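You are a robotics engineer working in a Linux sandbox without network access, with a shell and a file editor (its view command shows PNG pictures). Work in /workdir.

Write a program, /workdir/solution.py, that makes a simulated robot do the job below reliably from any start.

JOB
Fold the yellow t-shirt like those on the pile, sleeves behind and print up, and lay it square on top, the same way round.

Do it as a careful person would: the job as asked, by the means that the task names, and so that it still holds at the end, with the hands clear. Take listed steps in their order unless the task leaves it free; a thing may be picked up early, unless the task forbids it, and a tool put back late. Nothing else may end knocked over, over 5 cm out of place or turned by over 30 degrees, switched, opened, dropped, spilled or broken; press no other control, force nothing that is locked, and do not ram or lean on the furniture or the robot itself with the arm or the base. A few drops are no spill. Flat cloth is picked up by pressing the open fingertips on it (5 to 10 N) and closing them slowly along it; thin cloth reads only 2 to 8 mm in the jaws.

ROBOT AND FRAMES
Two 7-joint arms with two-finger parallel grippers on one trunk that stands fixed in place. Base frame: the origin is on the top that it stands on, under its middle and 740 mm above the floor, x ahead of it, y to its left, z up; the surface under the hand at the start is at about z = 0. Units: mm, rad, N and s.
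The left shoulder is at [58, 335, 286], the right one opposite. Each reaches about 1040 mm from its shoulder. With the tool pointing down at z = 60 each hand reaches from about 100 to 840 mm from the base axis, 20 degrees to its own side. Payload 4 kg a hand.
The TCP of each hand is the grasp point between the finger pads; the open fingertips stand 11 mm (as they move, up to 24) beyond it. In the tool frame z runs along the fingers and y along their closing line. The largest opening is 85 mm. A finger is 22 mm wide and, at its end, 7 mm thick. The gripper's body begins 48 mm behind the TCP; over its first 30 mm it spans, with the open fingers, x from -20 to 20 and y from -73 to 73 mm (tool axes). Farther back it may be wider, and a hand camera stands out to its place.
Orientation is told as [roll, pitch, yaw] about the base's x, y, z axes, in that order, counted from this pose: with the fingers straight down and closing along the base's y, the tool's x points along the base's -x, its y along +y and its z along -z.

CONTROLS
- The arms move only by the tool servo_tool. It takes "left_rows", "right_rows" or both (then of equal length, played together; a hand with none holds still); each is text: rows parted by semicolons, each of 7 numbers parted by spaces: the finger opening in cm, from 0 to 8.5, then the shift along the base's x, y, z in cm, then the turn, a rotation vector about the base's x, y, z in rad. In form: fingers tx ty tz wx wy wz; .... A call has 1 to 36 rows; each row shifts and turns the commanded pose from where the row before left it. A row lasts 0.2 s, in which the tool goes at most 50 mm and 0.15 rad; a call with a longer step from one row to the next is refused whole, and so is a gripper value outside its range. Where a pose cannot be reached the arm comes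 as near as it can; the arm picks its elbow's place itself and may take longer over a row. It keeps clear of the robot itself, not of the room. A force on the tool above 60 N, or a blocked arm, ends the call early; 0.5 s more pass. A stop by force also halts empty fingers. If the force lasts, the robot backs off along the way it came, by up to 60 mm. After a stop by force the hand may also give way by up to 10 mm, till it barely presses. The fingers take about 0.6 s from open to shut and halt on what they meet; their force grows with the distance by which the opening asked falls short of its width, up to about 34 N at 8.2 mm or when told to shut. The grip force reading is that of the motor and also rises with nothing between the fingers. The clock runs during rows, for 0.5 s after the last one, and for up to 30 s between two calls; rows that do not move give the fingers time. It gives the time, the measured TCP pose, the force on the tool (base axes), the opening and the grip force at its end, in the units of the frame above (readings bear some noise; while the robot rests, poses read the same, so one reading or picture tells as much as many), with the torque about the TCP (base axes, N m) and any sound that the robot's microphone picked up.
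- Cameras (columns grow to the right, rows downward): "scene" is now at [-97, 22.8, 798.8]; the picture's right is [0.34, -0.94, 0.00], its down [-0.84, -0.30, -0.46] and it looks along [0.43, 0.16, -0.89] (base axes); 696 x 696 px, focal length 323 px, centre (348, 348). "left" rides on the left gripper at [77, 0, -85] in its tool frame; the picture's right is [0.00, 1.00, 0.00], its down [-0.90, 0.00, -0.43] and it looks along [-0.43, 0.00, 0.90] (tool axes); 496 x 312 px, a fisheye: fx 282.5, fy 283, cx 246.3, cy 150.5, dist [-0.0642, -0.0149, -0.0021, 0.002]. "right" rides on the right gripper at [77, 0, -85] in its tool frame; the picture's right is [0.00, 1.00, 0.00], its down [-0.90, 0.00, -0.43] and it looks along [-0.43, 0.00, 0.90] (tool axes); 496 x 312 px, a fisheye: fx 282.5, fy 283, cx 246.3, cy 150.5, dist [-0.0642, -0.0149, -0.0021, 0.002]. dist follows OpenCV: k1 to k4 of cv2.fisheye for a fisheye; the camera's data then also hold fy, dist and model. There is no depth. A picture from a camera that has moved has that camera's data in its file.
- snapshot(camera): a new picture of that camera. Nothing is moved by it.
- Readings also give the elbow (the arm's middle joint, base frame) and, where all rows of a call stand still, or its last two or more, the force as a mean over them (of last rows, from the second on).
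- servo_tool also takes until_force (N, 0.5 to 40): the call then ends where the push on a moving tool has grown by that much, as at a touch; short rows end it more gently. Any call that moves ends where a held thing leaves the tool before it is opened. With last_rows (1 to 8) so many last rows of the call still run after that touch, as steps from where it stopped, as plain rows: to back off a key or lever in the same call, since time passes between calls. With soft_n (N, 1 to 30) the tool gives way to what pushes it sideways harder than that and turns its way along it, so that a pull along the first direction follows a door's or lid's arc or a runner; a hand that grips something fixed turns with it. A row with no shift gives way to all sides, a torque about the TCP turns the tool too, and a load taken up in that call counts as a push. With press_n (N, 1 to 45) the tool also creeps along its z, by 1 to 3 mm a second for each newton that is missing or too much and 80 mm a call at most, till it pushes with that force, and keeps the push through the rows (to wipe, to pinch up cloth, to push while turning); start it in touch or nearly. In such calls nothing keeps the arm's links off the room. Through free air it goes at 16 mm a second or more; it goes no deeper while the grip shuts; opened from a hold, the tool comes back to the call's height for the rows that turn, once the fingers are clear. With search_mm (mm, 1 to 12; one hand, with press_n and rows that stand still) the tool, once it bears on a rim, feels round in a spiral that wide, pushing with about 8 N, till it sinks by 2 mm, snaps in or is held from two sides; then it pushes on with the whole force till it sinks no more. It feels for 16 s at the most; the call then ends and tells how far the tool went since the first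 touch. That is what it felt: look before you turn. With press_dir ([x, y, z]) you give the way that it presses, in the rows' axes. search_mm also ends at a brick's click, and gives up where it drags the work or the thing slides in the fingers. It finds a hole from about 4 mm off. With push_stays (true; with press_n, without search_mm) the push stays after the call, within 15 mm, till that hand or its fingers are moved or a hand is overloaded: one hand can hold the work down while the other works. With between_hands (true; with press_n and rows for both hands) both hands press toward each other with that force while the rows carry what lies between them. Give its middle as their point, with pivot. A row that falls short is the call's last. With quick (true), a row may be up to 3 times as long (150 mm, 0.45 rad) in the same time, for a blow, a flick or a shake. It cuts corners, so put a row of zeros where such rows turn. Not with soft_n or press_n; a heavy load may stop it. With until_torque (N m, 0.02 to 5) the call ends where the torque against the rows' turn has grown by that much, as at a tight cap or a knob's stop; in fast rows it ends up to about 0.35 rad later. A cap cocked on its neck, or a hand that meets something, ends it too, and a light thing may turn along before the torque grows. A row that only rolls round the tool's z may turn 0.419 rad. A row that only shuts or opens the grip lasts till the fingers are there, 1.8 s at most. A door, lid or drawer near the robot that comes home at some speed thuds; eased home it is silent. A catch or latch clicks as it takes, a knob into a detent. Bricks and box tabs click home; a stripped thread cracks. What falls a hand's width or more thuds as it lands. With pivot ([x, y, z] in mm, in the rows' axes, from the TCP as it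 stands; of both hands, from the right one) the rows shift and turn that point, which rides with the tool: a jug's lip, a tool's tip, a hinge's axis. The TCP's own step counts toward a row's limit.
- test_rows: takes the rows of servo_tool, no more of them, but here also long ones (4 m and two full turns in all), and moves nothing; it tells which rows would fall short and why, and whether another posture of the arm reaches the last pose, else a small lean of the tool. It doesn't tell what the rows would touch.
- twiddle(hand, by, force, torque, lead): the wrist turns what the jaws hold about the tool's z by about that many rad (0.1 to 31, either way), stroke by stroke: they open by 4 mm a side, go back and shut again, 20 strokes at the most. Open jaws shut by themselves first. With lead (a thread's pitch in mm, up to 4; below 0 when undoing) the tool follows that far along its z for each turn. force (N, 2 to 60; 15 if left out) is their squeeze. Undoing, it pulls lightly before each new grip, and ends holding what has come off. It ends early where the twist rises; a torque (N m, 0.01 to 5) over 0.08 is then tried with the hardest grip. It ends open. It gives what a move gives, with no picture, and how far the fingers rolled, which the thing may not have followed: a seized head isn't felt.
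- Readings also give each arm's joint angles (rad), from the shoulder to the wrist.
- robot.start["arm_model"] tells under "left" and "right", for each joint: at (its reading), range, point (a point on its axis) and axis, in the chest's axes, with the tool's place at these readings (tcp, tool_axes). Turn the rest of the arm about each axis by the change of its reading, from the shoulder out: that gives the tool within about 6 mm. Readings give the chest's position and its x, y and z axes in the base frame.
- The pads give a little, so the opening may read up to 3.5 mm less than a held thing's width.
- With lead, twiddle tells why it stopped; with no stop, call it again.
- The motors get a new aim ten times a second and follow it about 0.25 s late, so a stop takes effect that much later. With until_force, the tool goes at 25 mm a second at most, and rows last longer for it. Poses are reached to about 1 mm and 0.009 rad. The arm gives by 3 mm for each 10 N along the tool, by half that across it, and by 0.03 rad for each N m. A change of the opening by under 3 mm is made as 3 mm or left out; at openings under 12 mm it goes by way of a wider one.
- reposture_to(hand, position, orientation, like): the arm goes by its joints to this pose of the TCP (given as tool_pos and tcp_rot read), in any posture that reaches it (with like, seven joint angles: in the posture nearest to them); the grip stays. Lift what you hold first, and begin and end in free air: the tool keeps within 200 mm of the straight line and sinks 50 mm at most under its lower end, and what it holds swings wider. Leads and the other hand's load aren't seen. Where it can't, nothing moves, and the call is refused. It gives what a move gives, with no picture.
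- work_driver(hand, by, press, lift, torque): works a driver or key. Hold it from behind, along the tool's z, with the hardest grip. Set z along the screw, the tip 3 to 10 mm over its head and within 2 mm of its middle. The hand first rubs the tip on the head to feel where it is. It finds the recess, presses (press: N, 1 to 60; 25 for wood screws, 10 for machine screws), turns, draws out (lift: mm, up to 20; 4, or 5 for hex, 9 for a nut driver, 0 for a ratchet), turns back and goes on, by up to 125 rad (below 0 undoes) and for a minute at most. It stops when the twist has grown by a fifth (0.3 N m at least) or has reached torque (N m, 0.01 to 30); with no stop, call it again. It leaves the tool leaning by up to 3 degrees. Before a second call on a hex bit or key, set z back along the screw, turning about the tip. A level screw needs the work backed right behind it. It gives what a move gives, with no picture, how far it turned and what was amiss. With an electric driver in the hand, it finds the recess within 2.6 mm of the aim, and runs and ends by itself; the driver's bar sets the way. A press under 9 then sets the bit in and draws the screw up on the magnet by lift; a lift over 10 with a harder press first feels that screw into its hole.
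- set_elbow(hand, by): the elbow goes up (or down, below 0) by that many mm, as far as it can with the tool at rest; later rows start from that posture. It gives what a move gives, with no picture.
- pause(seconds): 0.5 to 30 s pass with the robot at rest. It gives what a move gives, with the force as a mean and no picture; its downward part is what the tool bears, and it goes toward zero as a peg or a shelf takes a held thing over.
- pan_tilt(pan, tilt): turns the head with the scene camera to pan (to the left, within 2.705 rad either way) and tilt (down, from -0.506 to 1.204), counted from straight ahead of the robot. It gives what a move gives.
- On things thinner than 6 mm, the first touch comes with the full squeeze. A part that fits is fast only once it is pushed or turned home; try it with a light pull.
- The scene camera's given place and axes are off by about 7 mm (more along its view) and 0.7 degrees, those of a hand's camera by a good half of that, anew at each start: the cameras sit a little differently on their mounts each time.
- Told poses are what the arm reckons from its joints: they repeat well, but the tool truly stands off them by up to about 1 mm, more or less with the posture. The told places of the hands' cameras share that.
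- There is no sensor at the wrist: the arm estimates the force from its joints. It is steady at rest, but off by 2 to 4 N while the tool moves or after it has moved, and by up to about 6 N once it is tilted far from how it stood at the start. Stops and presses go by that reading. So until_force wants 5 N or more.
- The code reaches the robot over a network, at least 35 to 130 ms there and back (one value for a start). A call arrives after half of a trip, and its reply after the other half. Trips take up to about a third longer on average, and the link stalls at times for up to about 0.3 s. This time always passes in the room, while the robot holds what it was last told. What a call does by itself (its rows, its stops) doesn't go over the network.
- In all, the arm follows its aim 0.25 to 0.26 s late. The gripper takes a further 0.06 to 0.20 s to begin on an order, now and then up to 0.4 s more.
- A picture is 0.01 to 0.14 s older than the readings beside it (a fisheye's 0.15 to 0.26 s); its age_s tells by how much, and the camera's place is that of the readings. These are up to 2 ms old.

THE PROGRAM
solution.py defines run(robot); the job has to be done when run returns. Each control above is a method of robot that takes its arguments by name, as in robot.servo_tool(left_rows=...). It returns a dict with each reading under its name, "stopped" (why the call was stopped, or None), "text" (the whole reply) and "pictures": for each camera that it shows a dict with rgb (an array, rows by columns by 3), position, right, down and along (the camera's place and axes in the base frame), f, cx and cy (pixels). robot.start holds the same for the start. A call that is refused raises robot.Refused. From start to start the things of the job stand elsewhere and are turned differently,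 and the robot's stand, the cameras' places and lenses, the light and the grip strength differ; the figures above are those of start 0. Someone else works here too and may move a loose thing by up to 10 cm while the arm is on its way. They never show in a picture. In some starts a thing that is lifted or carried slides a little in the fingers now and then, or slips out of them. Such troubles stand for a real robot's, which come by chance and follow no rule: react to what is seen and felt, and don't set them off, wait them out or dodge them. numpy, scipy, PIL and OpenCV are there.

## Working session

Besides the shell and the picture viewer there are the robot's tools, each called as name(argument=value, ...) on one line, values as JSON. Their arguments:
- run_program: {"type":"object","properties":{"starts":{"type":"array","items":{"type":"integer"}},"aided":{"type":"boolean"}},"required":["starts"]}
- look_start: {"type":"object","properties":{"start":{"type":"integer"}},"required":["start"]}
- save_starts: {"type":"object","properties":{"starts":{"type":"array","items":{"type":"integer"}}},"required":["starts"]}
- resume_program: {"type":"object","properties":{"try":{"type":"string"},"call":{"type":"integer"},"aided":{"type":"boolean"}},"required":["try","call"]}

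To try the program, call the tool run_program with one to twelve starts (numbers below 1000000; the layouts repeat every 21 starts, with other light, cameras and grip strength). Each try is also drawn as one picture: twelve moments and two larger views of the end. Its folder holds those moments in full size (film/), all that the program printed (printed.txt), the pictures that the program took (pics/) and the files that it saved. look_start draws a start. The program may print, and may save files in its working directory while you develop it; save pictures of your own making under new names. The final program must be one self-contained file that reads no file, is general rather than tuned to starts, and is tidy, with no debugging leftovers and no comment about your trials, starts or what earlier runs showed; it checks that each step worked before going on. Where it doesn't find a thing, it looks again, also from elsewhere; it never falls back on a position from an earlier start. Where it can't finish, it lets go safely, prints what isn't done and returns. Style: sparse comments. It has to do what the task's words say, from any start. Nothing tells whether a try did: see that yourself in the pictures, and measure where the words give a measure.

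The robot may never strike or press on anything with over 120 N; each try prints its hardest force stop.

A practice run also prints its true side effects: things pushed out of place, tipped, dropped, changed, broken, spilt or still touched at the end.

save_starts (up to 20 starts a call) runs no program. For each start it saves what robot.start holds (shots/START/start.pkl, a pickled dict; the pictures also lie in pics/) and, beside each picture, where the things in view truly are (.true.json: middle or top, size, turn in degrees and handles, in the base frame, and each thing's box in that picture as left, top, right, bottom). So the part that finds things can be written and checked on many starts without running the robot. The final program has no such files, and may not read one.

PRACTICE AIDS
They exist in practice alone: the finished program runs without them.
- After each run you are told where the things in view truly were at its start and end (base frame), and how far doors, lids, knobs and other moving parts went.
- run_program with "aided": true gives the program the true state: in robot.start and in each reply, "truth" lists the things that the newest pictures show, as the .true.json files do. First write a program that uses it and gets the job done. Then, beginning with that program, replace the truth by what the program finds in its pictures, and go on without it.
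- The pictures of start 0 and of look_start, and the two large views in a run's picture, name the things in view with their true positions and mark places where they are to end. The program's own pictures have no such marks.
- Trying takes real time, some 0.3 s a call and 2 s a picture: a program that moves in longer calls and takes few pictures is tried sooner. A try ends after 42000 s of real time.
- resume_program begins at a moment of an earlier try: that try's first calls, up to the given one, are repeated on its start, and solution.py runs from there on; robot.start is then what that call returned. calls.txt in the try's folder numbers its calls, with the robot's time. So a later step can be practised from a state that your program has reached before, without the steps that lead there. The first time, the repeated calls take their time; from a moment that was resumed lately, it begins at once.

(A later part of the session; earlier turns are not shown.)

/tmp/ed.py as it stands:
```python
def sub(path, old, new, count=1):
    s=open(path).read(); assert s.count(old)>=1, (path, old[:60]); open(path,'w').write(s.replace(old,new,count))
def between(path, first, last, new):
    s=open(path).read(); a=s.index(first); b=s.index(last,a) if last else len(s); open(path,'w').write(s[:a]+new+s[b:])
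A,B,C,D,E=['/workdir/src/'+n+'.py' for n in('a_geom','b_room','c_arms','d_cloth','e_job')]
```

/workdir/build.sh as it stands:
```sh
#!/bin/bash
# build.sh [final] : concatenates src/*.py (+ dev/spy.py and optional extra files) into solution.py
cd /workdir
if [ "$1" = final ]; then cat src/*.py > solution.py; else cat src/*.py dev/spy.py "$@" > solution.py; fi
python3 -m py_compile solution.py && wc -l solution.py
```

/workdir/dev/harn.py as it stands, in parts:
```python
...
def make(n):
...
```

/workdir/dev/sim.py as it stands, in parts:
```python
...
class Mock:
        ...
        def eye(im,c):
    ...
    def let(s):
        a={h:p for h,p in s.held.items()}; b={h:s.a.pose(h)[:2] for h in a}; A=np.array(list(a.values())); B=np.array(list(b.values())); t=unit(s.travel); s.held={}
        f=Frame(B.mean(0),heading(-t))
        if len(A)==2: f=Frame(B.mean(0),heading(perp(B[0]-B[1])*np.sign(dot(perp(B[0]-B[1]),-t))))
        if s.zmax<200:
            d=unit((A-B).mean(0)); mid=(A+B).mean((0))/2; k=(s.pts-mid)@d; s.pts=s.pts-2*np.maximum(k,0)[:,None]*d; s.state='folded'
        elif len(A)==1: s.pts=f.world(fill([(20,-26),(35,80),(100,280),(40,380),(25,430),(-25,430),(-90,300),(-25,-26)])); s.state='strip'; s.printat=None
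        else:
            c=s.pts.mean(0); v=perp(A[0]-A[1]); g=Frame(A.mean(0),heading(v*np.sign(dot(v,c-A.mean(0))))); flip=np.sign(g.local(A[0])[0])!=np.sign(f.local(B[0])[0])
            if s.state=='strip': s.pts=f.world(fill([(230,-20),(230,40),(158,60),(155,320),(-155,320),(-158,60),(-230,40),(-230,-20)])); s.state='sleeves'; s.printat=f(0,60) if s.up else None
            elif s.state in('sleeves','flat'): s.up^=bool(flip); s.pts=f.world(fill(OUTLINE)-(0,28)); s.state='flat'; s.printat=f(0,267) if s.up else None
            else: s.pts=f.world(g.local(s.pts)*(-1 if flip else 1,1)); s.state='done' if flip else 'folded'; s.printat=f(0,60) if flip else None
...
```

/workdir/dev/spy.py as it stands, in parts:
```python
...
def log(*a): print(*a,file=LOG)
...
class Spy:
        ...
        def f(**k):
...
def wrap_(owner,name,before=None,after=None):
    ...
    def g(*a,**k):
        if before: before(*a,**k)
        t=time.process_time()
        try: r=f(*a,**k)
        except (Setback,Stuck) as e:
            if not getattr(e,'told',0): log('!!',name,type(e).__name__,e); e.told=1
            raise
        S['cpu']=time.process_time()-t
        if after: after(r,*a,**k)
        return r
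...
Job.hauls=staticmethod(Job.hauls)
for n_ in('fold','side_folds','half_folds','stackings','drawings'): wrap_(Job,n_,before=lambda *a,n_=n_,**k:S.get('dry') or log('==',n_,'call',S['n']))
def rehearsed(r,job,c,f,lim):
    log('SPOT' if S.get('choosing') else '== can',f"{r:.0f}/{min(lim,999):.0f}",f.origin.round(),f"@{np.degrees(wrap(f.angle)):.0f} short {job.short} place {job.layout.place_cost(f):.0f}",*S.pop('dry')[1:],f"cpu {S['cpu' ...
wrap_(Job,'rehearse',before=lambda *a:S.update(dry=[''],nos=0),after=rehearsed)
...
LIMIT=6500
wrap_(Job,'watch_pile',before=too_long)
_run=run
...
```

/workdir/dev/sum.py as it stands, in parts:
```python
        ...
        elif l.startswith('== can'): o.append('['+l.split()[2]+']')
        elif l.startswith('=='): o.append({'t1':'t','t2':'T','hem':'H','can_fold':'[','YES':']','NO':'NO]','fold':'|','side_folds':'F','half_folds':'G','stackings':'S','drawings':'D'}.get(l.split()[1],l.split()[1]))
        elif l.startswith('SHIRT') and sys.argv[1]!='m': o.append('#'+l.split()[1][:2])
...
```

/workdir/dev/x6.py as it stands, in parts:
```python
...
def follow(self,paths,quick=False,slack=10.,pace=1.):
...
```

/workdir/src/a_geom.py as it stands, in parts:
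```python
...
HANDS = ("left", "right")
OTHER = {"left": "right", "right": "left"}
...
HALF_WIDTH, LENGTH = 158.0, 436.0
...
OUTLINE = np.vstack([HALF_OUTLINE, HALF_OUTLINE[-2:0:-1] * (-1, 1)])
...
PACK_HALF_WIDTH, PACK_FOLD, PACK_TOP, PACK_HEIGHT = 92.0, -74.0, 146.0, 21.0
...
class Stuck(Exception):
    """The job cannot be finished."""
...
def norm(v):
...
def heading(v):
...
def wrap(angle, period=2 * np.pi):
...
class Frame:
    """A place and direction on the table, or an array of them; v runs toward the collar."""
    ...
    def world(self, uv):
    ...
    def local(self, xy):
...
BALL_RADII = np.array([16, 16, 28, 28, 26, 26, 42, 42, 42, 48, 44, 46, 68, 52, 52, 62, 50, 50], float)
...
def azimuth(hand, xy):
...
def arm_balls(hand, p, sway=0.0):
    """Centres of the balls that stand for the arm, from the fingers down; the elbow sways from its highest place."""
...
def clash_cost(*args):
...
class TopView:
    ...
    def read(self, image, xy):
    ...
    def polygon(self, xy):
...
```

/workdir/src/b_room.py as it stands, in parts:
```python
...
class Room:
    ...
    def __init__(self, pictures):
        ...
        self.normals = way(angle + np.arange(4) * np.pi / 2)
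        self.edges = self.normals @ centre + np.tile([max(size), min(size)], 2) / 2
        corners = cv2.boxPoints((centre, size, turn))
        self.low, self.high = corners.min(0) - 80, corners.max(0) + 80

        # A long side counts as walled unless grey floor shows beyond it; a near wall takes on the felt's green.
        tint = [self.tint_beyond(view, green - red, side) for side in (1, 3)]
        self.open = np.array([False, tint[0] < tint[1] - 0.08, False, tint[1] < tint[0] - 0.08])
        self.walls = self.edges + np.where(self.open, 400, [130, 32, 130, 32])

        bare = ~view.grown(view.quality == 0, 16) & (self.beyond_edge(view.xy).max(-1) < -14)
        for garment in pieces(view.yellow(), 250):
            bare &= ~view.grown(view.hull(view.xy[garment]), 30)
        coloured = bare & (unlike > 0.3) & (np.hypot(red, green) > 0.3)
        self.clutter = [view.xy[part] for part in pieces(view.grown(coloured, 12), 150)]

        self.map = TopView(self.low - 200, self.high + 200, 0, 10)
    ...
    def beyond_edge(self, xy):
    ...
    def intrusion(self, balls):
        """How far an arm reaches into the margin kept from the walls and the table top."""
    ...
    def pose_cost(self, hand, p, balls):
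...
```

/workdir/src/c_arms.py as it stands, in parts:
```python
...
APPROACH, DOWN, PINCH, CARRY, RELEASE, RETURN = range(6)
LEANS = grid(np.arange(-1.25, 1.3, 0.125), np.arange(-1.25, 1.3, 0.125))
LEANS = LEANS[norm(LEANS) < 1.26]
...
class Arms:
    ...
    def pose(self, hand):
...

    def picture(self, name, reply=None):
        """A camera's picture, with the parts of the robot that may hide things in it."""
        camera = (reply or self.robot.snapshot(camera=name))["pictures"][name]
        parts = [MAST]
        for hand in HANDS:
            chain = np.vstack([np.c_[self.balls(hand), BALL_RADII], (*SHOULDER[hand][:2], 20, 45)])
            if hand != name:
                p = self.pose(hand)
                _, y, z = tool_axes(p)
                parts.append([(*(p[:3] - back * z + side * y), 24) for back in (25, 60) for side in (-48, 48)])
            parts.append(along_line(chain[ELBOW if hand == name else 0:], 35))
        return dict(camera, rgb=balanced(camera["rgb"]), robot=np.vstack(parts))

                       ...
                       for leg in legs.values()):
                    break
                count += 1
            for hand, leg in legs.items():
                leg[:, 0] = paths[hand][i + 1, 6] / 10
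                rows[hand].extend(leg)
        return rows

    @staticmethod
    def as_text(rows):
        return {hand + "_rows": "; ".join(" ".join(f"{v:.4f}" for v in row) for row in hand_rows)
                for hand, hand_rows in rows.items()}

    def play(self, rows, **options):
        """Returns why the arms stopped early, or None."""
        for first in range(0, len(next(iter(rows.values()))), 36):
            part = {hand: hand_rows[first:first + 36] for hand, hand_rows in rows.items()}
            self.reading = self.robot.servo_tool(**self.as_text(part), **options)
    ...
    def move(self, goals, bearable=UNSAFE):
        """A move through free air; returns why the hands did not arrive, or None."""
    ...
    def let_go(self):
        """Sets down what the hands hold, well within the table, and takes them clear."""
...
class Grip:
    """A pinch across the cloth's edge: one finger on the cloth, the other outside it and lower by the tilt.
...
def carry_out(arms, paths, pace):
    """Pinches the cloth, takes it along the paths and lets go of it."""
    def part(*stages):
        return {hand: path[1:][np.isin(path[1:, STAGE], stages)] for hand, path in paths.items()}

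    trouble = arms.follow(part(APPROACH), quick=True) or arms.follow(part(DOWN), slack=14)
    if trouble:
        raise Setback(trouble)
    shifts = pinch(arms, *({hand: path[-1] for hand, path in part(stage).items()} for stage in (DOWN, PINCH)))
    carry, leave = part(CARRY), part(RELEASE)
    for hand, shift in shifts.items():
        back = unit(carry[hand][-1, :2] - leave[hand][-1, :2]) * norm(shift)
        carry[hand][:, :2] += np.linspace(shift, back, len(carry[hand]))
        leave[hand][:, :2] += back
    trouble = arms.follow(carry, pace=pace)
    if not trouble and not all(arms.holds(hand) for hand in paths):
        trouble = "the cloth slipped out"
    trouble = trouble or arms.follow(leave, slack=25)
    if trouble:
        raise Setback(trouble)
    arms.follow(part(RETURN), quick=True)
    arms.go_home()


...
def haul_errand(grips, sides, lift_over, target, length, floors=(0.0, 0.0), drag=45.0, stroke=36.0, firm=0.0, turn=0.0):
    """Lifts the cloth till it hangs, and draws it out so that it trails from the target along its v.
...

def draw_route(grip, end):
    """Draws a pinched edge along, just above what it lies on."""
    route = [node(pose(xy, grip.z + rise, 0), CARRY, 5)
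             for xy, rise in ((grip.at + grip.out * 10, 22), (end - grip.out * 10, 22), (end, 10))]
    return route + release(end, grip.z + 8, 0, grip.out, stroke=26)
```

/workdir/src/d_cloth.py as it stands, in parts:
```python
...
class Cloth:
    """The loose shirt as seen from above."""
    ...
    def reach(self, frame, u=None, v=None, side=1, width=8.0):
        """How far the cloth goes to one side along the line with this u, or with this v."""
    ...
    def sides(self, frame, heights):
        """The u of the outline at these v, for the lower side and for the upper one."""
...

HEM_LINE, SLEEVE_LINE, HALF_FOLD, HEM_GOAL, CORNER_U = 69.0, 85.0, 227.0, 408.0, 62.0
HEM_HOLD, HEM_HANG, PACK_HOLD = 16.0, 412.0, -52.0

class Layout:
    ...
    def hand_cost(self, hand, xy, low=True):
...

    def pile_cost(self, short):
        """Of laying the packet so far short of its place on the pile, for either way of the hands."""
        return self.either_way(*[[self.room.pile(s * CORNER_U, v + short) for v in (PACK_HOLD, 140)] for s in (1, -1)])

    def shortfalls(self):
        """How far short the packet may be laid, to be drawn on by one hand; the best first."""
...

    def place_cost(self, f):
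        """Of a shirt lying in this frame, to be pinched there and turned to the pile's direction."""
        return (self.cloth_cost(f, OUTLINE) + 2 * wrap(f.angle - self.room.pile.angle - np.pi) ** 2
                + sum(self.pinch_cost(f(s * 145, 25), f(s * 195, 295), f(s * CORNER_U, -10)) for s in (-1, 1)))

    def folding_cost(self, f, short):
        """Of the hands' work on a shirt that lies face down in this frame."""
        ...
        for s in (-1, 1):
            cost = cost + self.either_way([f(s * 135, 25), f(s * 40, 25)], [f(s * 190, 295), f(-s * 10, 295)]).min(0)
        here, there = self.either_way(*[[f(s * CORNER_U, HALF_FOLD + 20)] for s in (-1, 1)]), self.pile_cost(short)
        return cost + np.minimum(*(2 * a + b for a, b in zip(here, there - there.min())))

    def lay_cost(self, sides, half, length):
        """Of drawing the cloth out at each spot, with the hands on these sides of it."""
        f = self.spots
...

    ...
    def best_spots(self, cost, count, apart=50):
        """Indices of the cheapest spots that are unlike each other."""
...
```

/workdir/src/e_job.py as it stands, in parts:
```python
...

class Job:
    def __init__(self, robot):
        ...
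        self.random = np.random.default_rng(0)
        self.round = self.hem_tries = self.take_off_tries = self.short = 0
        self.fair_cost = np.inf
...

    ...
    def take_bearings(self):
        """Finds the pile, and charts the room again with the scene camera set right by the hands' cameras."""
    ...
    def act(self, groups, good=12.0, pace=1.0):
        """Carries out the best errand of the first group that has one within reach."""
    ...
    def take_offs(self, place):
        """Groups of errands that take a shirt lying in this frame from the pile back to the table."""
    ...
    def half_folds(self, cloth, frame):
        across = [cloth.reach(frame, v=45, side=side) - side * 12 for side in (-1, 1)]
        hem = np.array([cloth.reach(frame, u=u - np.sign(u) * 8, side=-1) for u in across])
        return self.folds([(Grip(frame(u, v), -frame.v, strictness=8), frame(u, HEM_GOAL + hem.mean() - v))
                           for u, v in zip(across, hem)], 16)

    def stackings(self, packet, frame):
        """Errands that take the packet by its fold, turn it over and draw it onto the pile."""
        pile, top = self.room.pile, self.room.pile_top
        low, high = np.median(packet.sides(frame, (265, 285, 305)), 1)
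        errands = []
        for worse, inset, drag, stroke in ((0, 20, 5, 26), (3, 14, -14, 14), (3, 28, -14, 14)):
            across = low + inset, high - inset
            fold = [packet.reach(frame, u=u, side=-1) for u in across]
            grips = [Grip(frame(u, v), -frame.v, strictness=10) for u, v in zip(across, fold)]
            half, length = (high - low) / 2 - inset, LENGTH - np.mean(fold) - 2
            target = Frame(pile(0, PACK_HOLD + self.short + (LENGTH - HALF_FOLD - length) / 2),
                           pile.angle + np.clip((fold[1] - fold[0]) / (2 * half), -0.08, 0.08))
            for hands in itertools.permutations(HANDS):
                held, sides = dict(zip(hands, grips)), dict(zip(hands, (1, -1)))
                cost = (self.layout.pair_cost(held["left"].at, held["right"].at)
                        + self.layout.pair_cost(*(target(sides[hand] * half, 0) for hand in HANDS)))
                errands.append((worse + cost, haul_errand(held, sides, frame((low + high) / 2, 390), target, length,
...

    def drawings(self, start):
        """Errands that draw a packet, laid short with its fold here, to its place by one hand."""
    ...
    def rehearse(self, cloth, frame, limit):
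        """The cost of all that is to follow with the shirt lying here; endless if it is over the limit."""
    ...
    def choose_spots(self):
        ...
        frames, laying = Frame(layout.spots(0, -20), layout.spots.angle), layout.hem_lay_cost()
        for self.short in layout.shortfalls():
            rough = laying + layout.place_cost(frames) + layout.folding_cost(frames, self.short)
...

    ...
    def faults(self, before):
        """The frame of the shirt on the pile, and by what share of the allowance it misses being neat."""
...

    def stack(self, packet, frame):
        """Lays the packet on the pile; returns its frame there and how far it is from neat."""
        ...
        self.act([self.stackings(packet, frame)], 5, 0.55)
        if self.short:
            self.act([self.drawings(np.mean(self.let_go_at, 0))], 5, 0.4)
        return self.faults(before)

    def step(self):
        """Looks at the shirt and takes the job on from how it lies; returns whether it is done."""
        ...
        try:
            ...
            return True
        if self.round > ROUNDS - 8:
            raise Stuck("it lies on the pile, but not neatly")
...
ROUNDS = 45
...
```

View /workdir/v/a.png

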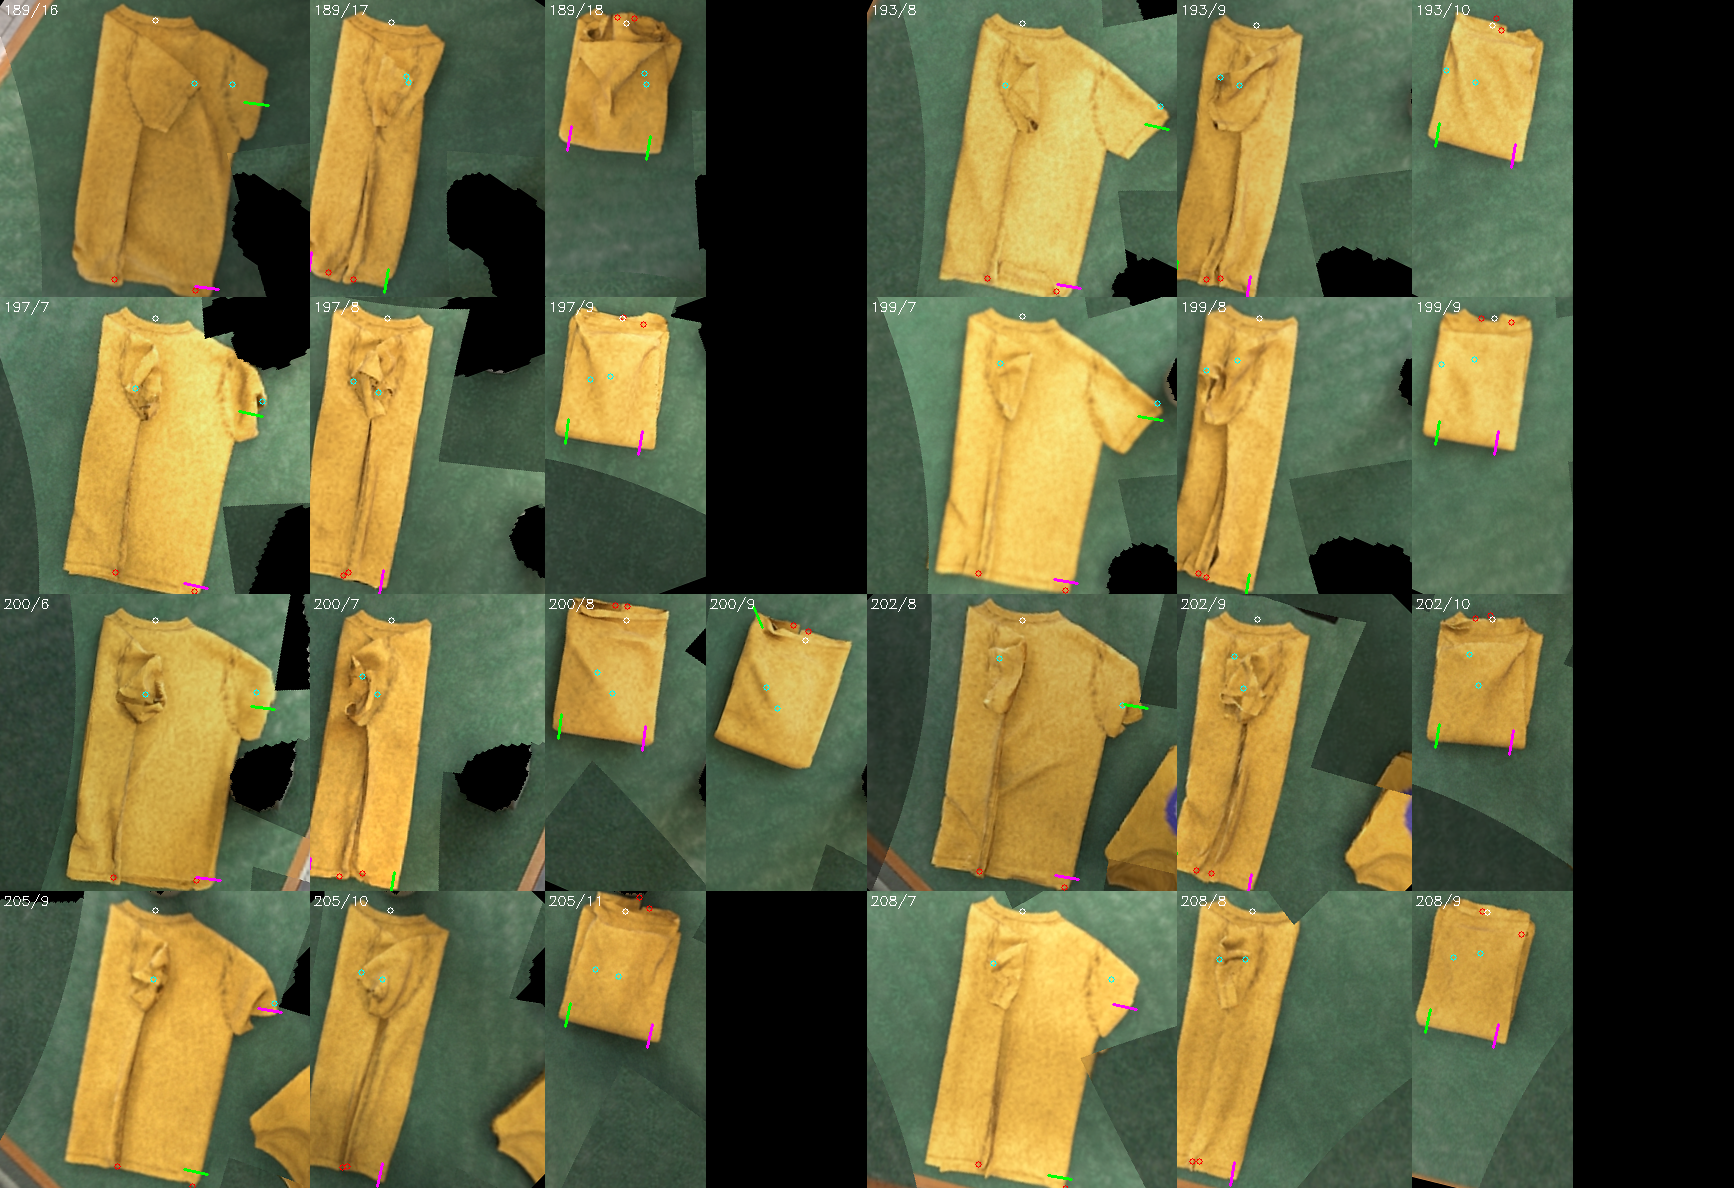

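```bash
cd /workdir && awk '/BEFORE/{p=1} p' runs/021_start206/log.txt | cut -c1-230 | head -70
```

```text
BEFORE {'name': 'yellow souvenir t-shirt', 'centre': [301.0, 402.0, 58.0], 'corners': [[184.0, 453.0, 60.0], [241.0, 275.0, 53.0], [423.0, 366.0, 53.0], [364.0, 504.0, 49.0]], 'top_z': 88.0, 'own_corners': [[226.0, 320.0, 46.0], [
  [171] t=380.2 (4382) 17q l:[211 218 220] y-1.3 q7 -0.3 l[0.4 1.1] el184 w85.1 F3 
  [172] t=381.5 (4384) 4q l:[213 218 125] y-1.3 q7 -0.4 l[0.4 1.1] el178 w85.1 F3 
SIDE a left -130 88.0
  [174] t=383.0 (4387) 4q l:[211 218 220] y-1.3 q7 -0.2 l[0.4 1.1] el168 w85.1 F3 
  [175] t=387.3 (4395) 14q l:[359 580 200] y0.0 q7 0.1 l[-0. -0.] el26 w85.1 F2 
  [176] repos left q3 0.34 -> 0.04 
  [177] t=392.0 (4402) 9q l:[191 561 234] y1.0 q7 0.0 l[ 0.7 -0.8] el52 w85.1 F2 STOPPED stopped in row 9 (left hand): the arm was blocked; the commanded pose is now the measured one
  [178] t=394.9 (4406) 8q l:[357 582 201] y-0.0 q7 0.0 l[0. 0.] el2 w85.1 F2 
  [179] t=397.3 (4410) 8q l:[129 530 220] y1.2 q7 0.0 l[ 0.9 -0.8] el93 w85.1 F3 
  [180] t=399.5 (4414) 4q l:[131 531 125] y1.2 q7 0.2 l[ 0.9 -0.8] el103 w85.1 F3 
SIDE a left 122 88.0
  [182] t=401.7 (4418) 4q l:[129 531 219] y1.2 q7 0.0 l[ 0.9 -0.8] el93 w85.1 F4 
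  [183] t=404.2 (4422) 9q l:[359 581 200] y0.0 q7 0.0 l[0. 0.] el1 w85.1 F1 
  [184] t=406.4 (4426) 4q l:[336 471 115] y-0.0 q7 -0.0 l[-0.  0.] el8 w44.8 F1 
  [185] t=407.3 (4440) 2 l:[337 470  62] y-0.0 q7 0.0 l[-0. -0.] el8 w44.8 F1 
  [186] t=408.9 (4503) 5p l:[337 470  48] y0.0 q7 0.0 l[ 0. -0.] el9 w45.1 F6 
  [187] t=410.0 (4543) 2 l:[337 470 113] y0.0 q7 -0.0 l[0. 0.] el6 w44.8 F2 
  [188] t=411.3 (4550) 4q l:[366 384 115] y0.0 q7 -0.1 l[-0.  0.] el17 w44.8 F1 
  [189] t=412.3 (4562) 2 l:[365 386  62] y-0.0 q7 -0.1 l[-0. -0.] el19 w44.8 F1 
  [190] t=413.8 (4620) 5p l:[366 386  49] y-0.0 q7 -0.1 l[ 0. -0.] el19 w44.8 F6 
  [191] t=414.9 (4651) 2 l:[366 384 114] y0.0 q7 -0.0 l[ 0. -0.] el17 w44.8 F0 
  [192] t=416.3 (4654) 4q l:[305 365 115] y-0.0 q7 -0.1 l[0. 0.] el13 w44.8 F1 
  [193] t=417.3 (4664) 2 l:[303 362  62] y0.0 q7 -0.1 l[-0. -0.] el19 w44.8 F1 
  [194] t=418.8 (4719) 5p l:[304 363  51] y0.0 q7 -0.1 l[-0. -0.] el19 w44.8 F4 
  [195] t=419.8 (4742) 2 l:[304 363 114] y-0.0 q7 -0.0 l[-0.  0.] el14 w44.8 F1 
  [196] t=421.9 (4750) 4q l:[276 448 115] y0.0 q7 -0.1 l[-0.1 -0. ] el3 w44.8 F2 
  [197] t=422.9 (4762) 2 l:[275 449  62] y0.0 q7 -0.1 l[-0.1 -0. ] el2 w44.8 F2 
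  [198] t=424.4 (4822) 5p l:[276 448  50] y0.0 q7 -0.1 l[-0.1 -0. ] el2 w46.4 F11 
  [199] t=425.4 (4852) 2 l:[275 450 112] y-0.0 q7 -0.1 l[-0.1  0. ] el3 w44.8 F1 STOPPED stopped in row 2 (left hand): the held thing left the tool; the commanded pose is now the measured one
  [200] t=426.8 (4855) 4q l:[214 428 115] y0.0 q7 -0.2 l[-0.2 -0. ] el3 w44.8 F1 
  [201] t=427.7 (4866) 2 l:[214 428  62] y-0.0 q7 -0.3 l[-0.3  0. ] el2 w44.8 F1 
  [202] t=429.3 (4922) 5p l:[214 427  51] y-0.0 q7 -0.3 l[-0.3  0. ] el3 w45.6 F9 
  [203] t=430.2 (4949) 2 l:[213 428 112] y-0.0 q7 -0.2 l[-0.2 -0. ] el2 w44.8 F1 
  [204] t=431.6 (4955) 4q l:[243 342 115] y-0.0 q7 -0.1 l[-0.3  0. ] el18 w44.8 F1 
  [205] t=432.6 (4966) 2 l:[243 343  62] y-0.0 q7 -0.1 l[-0.2 -0. ] el21 w44.8 F1 
  [206] t=434.1 (5012) 5p l:[244 342  49] y0.0 q7 -0.1 l[-0.2 -0. ] el22 w45.6 F9 
  [207] t=435.1 (5032) 2 l:[243 343 112] y0.0 q7 -0.1 l[-0.2  0. ] el17 w44.8 F1 
  [208] t=436.6 (5036) 5q l:[357 582 199] y-0.0 q7 0.1 l[-0. -0.] el10 w85.1 F1 
PATTED {'name': 'yellow souvenir t-shirt', 'centre': [301.0, 401.0, 55.0], 'corners': [[183.0, 450.0, 50.0], [242.0, 272.0, 46.0], [422.0, 365.0, 53.0], [364.0, 505.0, 51.0]], 'top_z': 82.0, 'own_corners': [[222.0, 316.0, 43.0], [
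  [210] t=441.2 (5044) 16q l:[212 218 220] y-1.3 q7 -0.3 l[0.4 1.1] el180 w85.1 F3 
  [211] t=442.6 (5046) 4q l:[213 218 124] y-1.3 q7 -0.3 l[0.4 1.1] el172 w85.1 F3 
SIDE b left -130 82.0
  [213] t=444.0 (5049) 4q l:[211 217 221] y-1.3 q7 -0.2 l[0.4 1.1] el161 w85.1 F3 
  [214] t=448.1 (5055) 14q l:[358 582 200] y-0.0 q7 0.1 l[-0. -0.] el29 w85.1 F1 
  [215] repos left q3 0.37 -> 0.04 
  [216] t=452.1 (5062) 9q l:[189 560 236] y1.0 q7 0.0 l[ 0.7 -0.8] el52 w85.1 F3 STOPPED stopped in row 9 (left hand): the arm was blocked (hand on something outside); the commanded pose is now the measured one
  [217] t=454.3 (5065) 8q l:[359 581 201] y-0.0 q7 0.0 l[-0.  0.] el2 w85.1 F1 
  [218] t=457.3 (5070) 8q l:[129 531 220] y1.2 q7 0.0 l[ 0.9 -0.8] el93 w85.1 F3 
  [219] t=459.5 (5074) 4q l:[129 531 125] y1.2 q7 0.2 l[ 0.9 -0.8] el103 w85.1 F3 
SIDE b left 122 82.0
  [221] t=460.9 (5077) 4q l:[129 530 220] y1.2 q7 0.0 l[ 0.9 -0.8] el93 w85.1 F4 
  [222] t=464.1 (5081) 9q l:[357 581 200] y0.0 q7 0.0 l[-0. -0.] el1 w85.1 F1 
  [224] t=467.8 (5088) 13q r:[284 335 265] y0.0 q7 -0.3 l[0.2 0.5] el70 w85.1 F2 
  [226] t=470.3 (5092) 4q r:[233 347 265] y-0.0 q7 -0.3 l[0.1 0.5] el72 w85.1 F3 
  [228] t=474.3 (5099) 12q r:[ 434 -445  200] y-0.0 q7 0.0 l[-0.  0.] el3 w85.1 F2 
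== RESULT 10_end fault 0.99 [16.3 -3.4] -8.5 box [[-73, 86], [115, 79], [75, -120], [-76, -103]] own [[67, 86], [-44, 62], [-9, 41], [17, 15]] neck [36, 96] top 82.0
DONE t 474.3 real 5099
```

```bash
cd /workdir && cat dev/harn.py && grep ROOM runs/021_start206/log.txt && cat > /tmp/t.py <<'E'
exec(open('/workdir/dev/harn.py').read())
job=make(17)
r=job.room; az=azimuth('left',(189,560))
p=pose((189,560),236,az+1.0,85,(.7,-.8)); b=arm_balls('left',p)
print(r.normals.round(2),r.edges,r.walls)
for c,R in zip(b[:14],BALL_RADII): print(c.round(),(r.beyond_edge(c[:2])+R).round())
print(r.intrusion(b))
E
./build.sh >/dev/null; python3 /tmp/t.py; ls runs/021_start206/film runs/021_start206/pics | tr '\n' ' '
```

```text
# python3 -i style harness: exec(open('dev/harn.py').read()); job=make(n)
import sys,os
os.environ['OMP_NUM_THREADS']='1'; os.environ['OPENBLAS_NUM_THREADS']='1'
def make(n):
    src=open('/workdir/dev/sim.py').read().replace("n=int(sys.argv[1])",f"n={n}").replace("M['run'](Mock(n))","")
    g={}; exec(src,g); globals().update({k:v for k,v in g.items() if not k.startswith('__')})
    job=Job(Spy(Mock(n))); job.take_bearings(); job.arms.go_home(); job.layout=Layout(job.room); return job
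ROOM [718.5 158.8 462.1 501.6] [0 0 0 1] shift [7.5 7.5 0. ] home [358.3 581.2] [ 432.6 -445.3] cpu 2.7
[[ 0.  1.]
 [-1.  0.]
 [-0. -1.]
 [ 1. -0.]] [710. 152. 454. 492.] [840. 184. 584. 892.]
[210. 604. 259.] [  -90.  -346. -1042.  -266.]
[136. 553. 241.] [-141. -272. -991. -340.]
[168. 646. 291.] [  -36.  -292. -1072.  -296.]
[100. 599. 274.] [  -83.  -224. -1025.  -364.]
[129. 695. 232.] [   11.  -255. -1123.  -337.]
[ 87. 666. 222.] [  -18.  -213. -1094.  -379.]
[103. 659. 309.] [   -9.  -213. -1071.  -347.]
[ 68. 698. 338.] [   30.  -178. -1110.  -382.]
[ 31. 741. 370.] [   73.  -141. -1153.  -419.]
[ -3. 780. 398.] [  118.  -101. -1186.  -447.]
[  7. 710. 476.] [   44.  -115. -1120.  -441.]
[ 16. 640. 553.] [  -24.  -122. -1048.  -430.]
[ 26. 570. 630.] [ -72. -110. -956. -398.]
[ 38. 490. 516.] [-168. -138. -892. -402.]
-12.354500185196912
runs/021_start206/film: 00_0s.png 01_32s.png 02_63s.png 03_115s.png 04_149s.png 05_184s.png 06_232s.png 07_283s.png 08_342s.png 09_404s.png 10_437s.png 11_474s.png  runs/021_start206/pics: 000_left.json 000_left.png 000_right.json 000_right.png 000_scene.json 000_scene.png 004_scene.json 004_scene.png 006_right.json 006_right.png 009_scene.json 009_scene.png 010_scene.json 010_scene.png 057_scene.json 057_scene.png 059_left.json 059_left.png 074_scene.json 074_scene.png 075_scene.json 075_scene.png 077_right.json 077_right.png 096_scene.json 096_scene.png 097_scene.json 097_scene.png 099_right.json 099_right.png 101_right.json 101_right.png 113_scene.json 113_scene.png 114_scene.json 114_scene.png 116_left.json 116_left.png 118_left.json 118_left.png 136_scene.json 136_scene.png 138_right.json 138_right.png 140_right.json 140_right.png 151_scene.json 151_scene.png 153_left.json 153_left.png 167_scene.json 167_scene.png 169_left.json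 169_left.png 171_scene.json 171_scene.png 173_left.json 173_left.png 175_left.json 175_left.png 182_scene.json 182_scene.png 184_scene.json 184_scene.png 186_scene.json 186_scene.png 188_scene.json 188_scene.png 192_scene.json 192_scene.png 194_right.json 194_right.png 196_right.json 196_right.png 200_left.json 200_left.png 209_left.json 209_left.png 239_scene.json 239_scene.png 242_left.json 242_left.png 250_left.json 250_left.png 254_scene.json 254_scene.png 256_right.json 256_right.png 258_right.json 258_right.png 
```

```bash
cd /workdir && cp -r src /tmp/src_023 && python3 - <<'E'
exec(open('/tmp/ed.py').read())
sub(B,"[130, 32, 130, 32]","[100, 32, 100, 32]")
# --- one-hand stacking
between(C,"\n\ndef draw_route",None,"")
sub(C,'''    trouble = arms.follow(part(APPROACH), quick=True) or arms.follow(part(DOWN), slack=14)
''','''    trouble = arms.follow(part(APPROACH), quick=True) or arms.touching() or arms.follow(part(DOWN), slack=14)
''')
sub(C,'''    def picture(self, name, reply=None):''','''    def touching(self):
        pushed = any(norm(np.array(self.reading[hand + "_wrist_force"])) > 18 for hand in HANDS)
        return "a hand touches something" if pushed else None

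    def picture(self, name, reply=None):''')
sub(D,"HEM_LINE, SLEEVE_LINE, HALF_FOLD, HEM_GOAL, CORNER_U = 69.0, 85.0, 227.0, 408.0, 62.0","HEM_LINE, SLEEVE_LINE, HALF_FOLD, HEM_GOAL, CORNER_U = 74.0, 90.0, 221.0, 402.0, 64.0")
sub(D,"16.0, 412.0, -52.0","16.0, 412.0, -48.0")
between(D,"    def pile_cost(self, short):","    def place_cost","")
sub(D,"2 * wrap(f.angle - self.room.pile.angle - np.pi) ** 2","0.6 * wrap(f.angle - self.room.pile.angle - np.pi) ** 2")
sub(D,"def folding_cost(self, f, short):","def folding_cost(self, f):")
between(D,"        here, there = self.either_way","    def lay_cost",'''        places = f(0, HALF_FOLD + 20), self.room.pile(0, PACK_HOLD), self.room.pile(0, PACK_TOP)
        return cost + np.minimum(*(sum(self.hand_cost(hand, xy) for xy in places) for hand in HANDS))

''')
sub(E,"self.round = self.hem_tries = self.take_off_tries = self.short = 0","self.round = self.hem_tries = self.take_off_tries = 0")
sub(E,"- side * 12 for side in (-1, 1)]","- side * 15 for side in (-1, 1)]")
sub(E,"Grip(frame(u, v), -frame.v, strictness=8), frame(u, HEM_GOAL","Grip(frame(u, v), -frame.v, strictness=8, tilt=0.2), frame(u, HEM_GOAL")
between(E,"    def stackings(self","    def rehearse",'''    def stackings(self, packet, frame):
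        """Errands that take the packet by the middle of its fold, turn it over and draw it onto the pile."""
        pile, top = self.room.pile, self.room.pile_top
        middle = np.median(packet.sides(frame, (265, 285, 305)), 1).mean()
        fold = packet.reach(frame, u=middle, side=-1)
        grip, length = Grip(frame(middle, fold), -frame.v, strictness=25, tilt=0.2), LENGTH - fold - 2
        target = Frame(pile(0, PACK_HOLD + (fold - HALF_FOLD) / 2), pile.angle)
        turn, errands = wrap(pile.angle - frame.angle - np.pi), []
        for hand, angle in itertools.product(HANDS, (turn, turn - np.sign(turn) * 2 * np.pi)):
            cost = self.layout.hand_cost(hand, grip.at) + self.layout.hand_cost(hand, target.origin) + abs(angle)
            if abs(angle) < 4.3:
                errands.append((cost, haul_errand({hand: grip}, {}, frame(middle, 390), target, length,
                                                  (top, top), 5, 26, 8, angle)))
        return sorted(errands, key=lambda errand: errand[0])

''')
between(E,"        for self.short in layout.shortfalls():","    @staticmethod\n    def check_crease",'''        rough = laying + layout.place_cost(frames) + layout.folding_cost(frames)
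        self.spot_cost = np.full(len(rough), np.inf)
        for tried, i in enumerate(layout.best_spots(rough, 30, 90)):
            if tried < 12 or self.spot_cost.min() == np.inf:
                shirt = Cloth(view, view.polygon(frames[i].world(OUTLINE)))
                self.spot_cost[i] = self.rehearse(shirt, frames[i], self.spot_cost.min() + 15)
        self.fair_cost = 1.2 * self.spot_cost.min() + 18
        if self.fair_cost == np.inf:
            raise Stuck("there is no room to fold it within reach of the pile")

''')
sub(E,'''        if self.short:
            self.act([self.drawings(np.mean(self.let_go_at, 0))], 5, 0.4)
        return self.faults(before)
''','''        place, fault = self.faults(before)
        if fault > 1.3:
            return place, fault
        self.pat()
        return self.faults(before)
''')
sub(E,'''    def stack(self, packet, frame):''','''    def pat(self):
        """Presses the shirt on the pile smooth with open fingertips."""
        arms, pile = self.arms, self.room.pile
        spots = pile.world([(-42, -30), (42, -30), (42, 30), (-42, 30), (-42, 90), (42, 90)])
        hand = min(HANDS, key=lambda hand: self.layout.hand_cost(hand, spots).sum())
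        turns, leans = np.meshgrid(np.arange(-1.6, 1.7, 0.4), np.flatnonzero(norm(LEANS) < 0.45))
        for xy in spots:
            poses = np.array([pose(xy, self.room.pile_top + 20, azimuth(hand, xy) + turn, 45, lean)
                              for turn, lean in zip(turns.flat, LEANS[leans.flat])])
            balls = arm_balls(hand, poses)
            cost = self.room.pose_cost(hand, poses, balls) + clash_cost(balls, arms.balls(OTHER[hand]))
            cost += 3 * norm(poses[:, 4:6]) + 0.3 * np.abs(turns.flat)
            low = poses[cost.argmin()]
            high = low + np.eye(7)[2] * 55
            if cost.min() < 8 and not arms.move({hand: high}, 20):
                if not arms.follow({hand: low[None]}, slack=20):
                    arms.play({hand: [[4.5, 0, 0, 0, 0, 0, 0]] * 5}, press_n=12, press_dir=[0, 0, -1])
                arms.follow({hand: high[None]})

    def stack(self, packet, frame):''')
between(E,"        if self.round > ROUNDS - 8:",None,'''        if self.time_left() < 600 or self.round > ROUNDS - 8:
            raise Stuck("it lies on the pile, but not neatly")
        return self.act(self.take_offs(place))

    def time_left(self):
        return TIME_ALLOWED - self.arms.reading["time"]

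    def do(self):
        self.take_bearings()
        trouble = "the shirt would not lie flat"
        while self.round < ROUNDS and self.time_left() > 0:
            try:
                if self.step():
                    return
            except (Setback, ValueError, IndexError, cv2.error, self.arms.robot.Refused) as setback:
                trouble = str(setback)
                self.arms.let_go()
            self.round += 1
        raise Stuck(trouble)


def run(robot):
    job = None
    try:
        job = Job(robot)
        job.do()
    except (Stuck, robot.Refused) as reason:
        if job is not None:
            job.arms.let_go()
        print(f"The shirt is not folded and on the pile: {reason}")
''')
sub(E,"class Job:","ROUNDS, TIME_ALLOWED = 70, 2700.0\n\n\nclass Job:")
S='/workdir/dev/spy.py'
sub(S,"'stackings','drawings'","'stackings','pat'")
sub(S," short {job.short}","")
sub(S,"        except (Setback,Stuck) as e:\n","        except (ValueError,IndexError,cv2.error) as e:\n            if not getattr(e,'told',0): log(traceback.format_exc()); e.told=1\n            raise\n        except (Setback,Stuck) as e:\n")
sub(S,"wrap_(Job,'watch_pile',before=too_long)","wrap_(Job,'watch_pile',before=too_long); wrap_(Job,'step')")
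sub('/workdir/dev/sum.py',"'drawings':'D'","'pat':'P'")
M='/workdir/dev/sim.py'
sub(M,"        elif len(A)==1: s.pts","        elif len(A)==1 and s.state=='folded': g=Frame(A[0],heading(s.pts.mean(0)-A[0])); s.pts=f.world(g.local(s.pts)*(-1,1)); s.state='done'; s.printat=f(0,48)\n        elif len(A)==1: s.pts")
E
sed -n '/^def hang/,/^Arms.follow=follow/p' dev/x6.py | sed 's/^    for h in hands if tag.*$//' > /tmp/h.py; (echo; echo '# ---- watch the stack carry'; echo '_follow=Arms.follow'; cat /tmp/h.py) > dev/x7.py; cat dev/x7.py; cat dev/simall.sh; ./build.sh
```

```text
# ---- watch the stack carry
_follow=Arms.follow
def hang(arms,tag,hands):
    im=arms.robot.snapshot(camera='scene'); t=S['truth']
    if t:
        P=np.array([arms.pose(h) for h in hands]); m=P[:,:3].mean(0); f=Frame(m[:2],heading(perp(P[1,:2]-P[0,:2])) if len(P)==2 else P[0,3]+np.pi/2)
        log('HANG',tag,f'bar {norm(P[0,:3]-P[-1,:3]):.0f} z {m[2]:.0f}',*[np.r_[f.local(np.array(p[:2])),p[2]-m[2]].round().astype(int) for p in t['own_corners']+[t['neck']]])

def follow(self,paths,quick=False,slack=10.,pace=1.):
    if pace<1:
        z=next(iter(paths.values()))[:,2]; high=np.flatnonzero(z>z.max()-9); hang(self,'shut',list(sorted(paths)))
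        for tag,a,b in (('hang',0,high[0]+1),('over',high[0]+1,high[-1]+1),('end',high[-1]+1,len(z))):
            r=_follow(self,{h:p[a:b] for h,p in paths.items()},quick,slack,pace) if b>a else None
            if r: return r
            hang(self,tag,list(sorted(paths)))
        return None
    return _follow(self,paths,quick,slack,pace)
Arms.follow=follow
#!/bin/bash
cd /workdir; export OMP_NUM_THREADS=1 OPENBLAS_NUM_THREADS=1
echo "$@" | tr ' ' '\n' | xargs -P2 -n1 python3 dev/sim.py
python3 dev/sum.py m "$@"
1743 solution.py
```

```bash
cd /workdir && time dev/simall.sh 8 17 5 3; grep -h -E "SPOT|CHOSEN" /tmp/m_start8/log.txt /tmp/m_start17/log.txt
```

```text
8 t(1.0@120)4 T(3.8@-105)2 H(5.2@-60)8 [11/30]|F3 F1 G3 S0  R:10_end fault 0.35 P R:11_end fault 0.35  t 237.7 real 60
17 t(0.2@120)0 T(3.9@75)2 H(4.0@60)1 [17/28]|F4 F1 G2 S1  R:09_end fault 0.58 P R:10_end fault 0.58  t 224.6 real 50
5 t(0.4@105)0 T(6.4@75)4 H(5.8@-60)8 [23/45]|F2 F1 G4 S3  R:09_end fault 0.47 P R:10_end fault 0.47  t 232.5 real 73
3 t(0.8@135)1 T(4.3@-135)1 H(9.2@-60)2 [29/42]|F1 F3 G13 S6  R:09_end fault 0.41 P R:10_end fault 0.47  t 200.1 real 94
SPOT 53/999 [ 438. -272.] @135 place 1 16 33 0 2 cpu 6
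SPOT 64/68 [ 414. -375.] @120 place 1 26 33 0 4 cpu 6
SPOT inf/68 [458. 196.] @-135 place 2 x cpu 4
SPOT 40/68 [ 458. -172.] @135 place 2 4 33 0 0 cpu 2
SPOT 44/55 [ 389. -277.] @105 place 1 7 33 0 2 cpu 2
SPOT 10/55 [389. 241.] @-105 place 2 3 0 5 0 cpu 2
SPOT 11/25 [194.  -1.] @-60 place 4 3 0 3 1 cpu 1
SPOT inf/25 [ 309. -397.] @105 place 3 14 x cpu 2
SPOT 13/25 [458.  96.] @-135 place 4 8 0 0 0 cpu 3
SPOT inf/25 [ 389. -477.] @105 place 2 x cpu 1
SPOT inf/25 [ 194. -175.] @60 place 3 2 x cpu 0
SPOT 13/25 [194. 179.] @-60 place 4 5 0 3 1 cpu 1
CHOSEN cpu 33
SPOT 24/999 [ 378. -351.] @120 place 3 15 3 1 2 cpu 3
SPOT 18/39 [ 91. -64.] @-30 place 1 14 1 1 1 cpu 4
SPOT 20/33 [ 422. -248.] @135 place 7 11 1 0 1 cpu 5
SPOT 18/33 [178. -17.] @-60 place 4 4 3 7 1 cpu 1
SPOT 8/33 [ 158. -211.] @60 place 1 3 1 1 3 cpu 1
SPOT inf/23 [109.   1.] @15 place 5 x cpu 2
SPOT 16/23 [ 373. -253.] @105 place 6 2 1 0 7 cpu 2
SPOT 12/23 [178. 183.] @-60 place 5 2 1 4 1 cpu 1
SPOT inf/23 [131.  36.] @-30 place 6 16 1 x cpu 3
SPOT 21/23 [373. 205.] @-105 place 7 6 1 7 0 cpu 4
SPOT 16/23 [243. 105.] @-75 place 7 4 1 5 1 cpu 1
SPOT 15/23 [ 243. -153.] @75 place 7 4 1 1 3 cpu 1
CHOSEN cpu 28
real	2m35.748s
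user	4m30.741s
sys	0m7.289s
```

```bash
cd /workdir && ./build.sh dev/x7.py
```

```text
1762 solution.py
```

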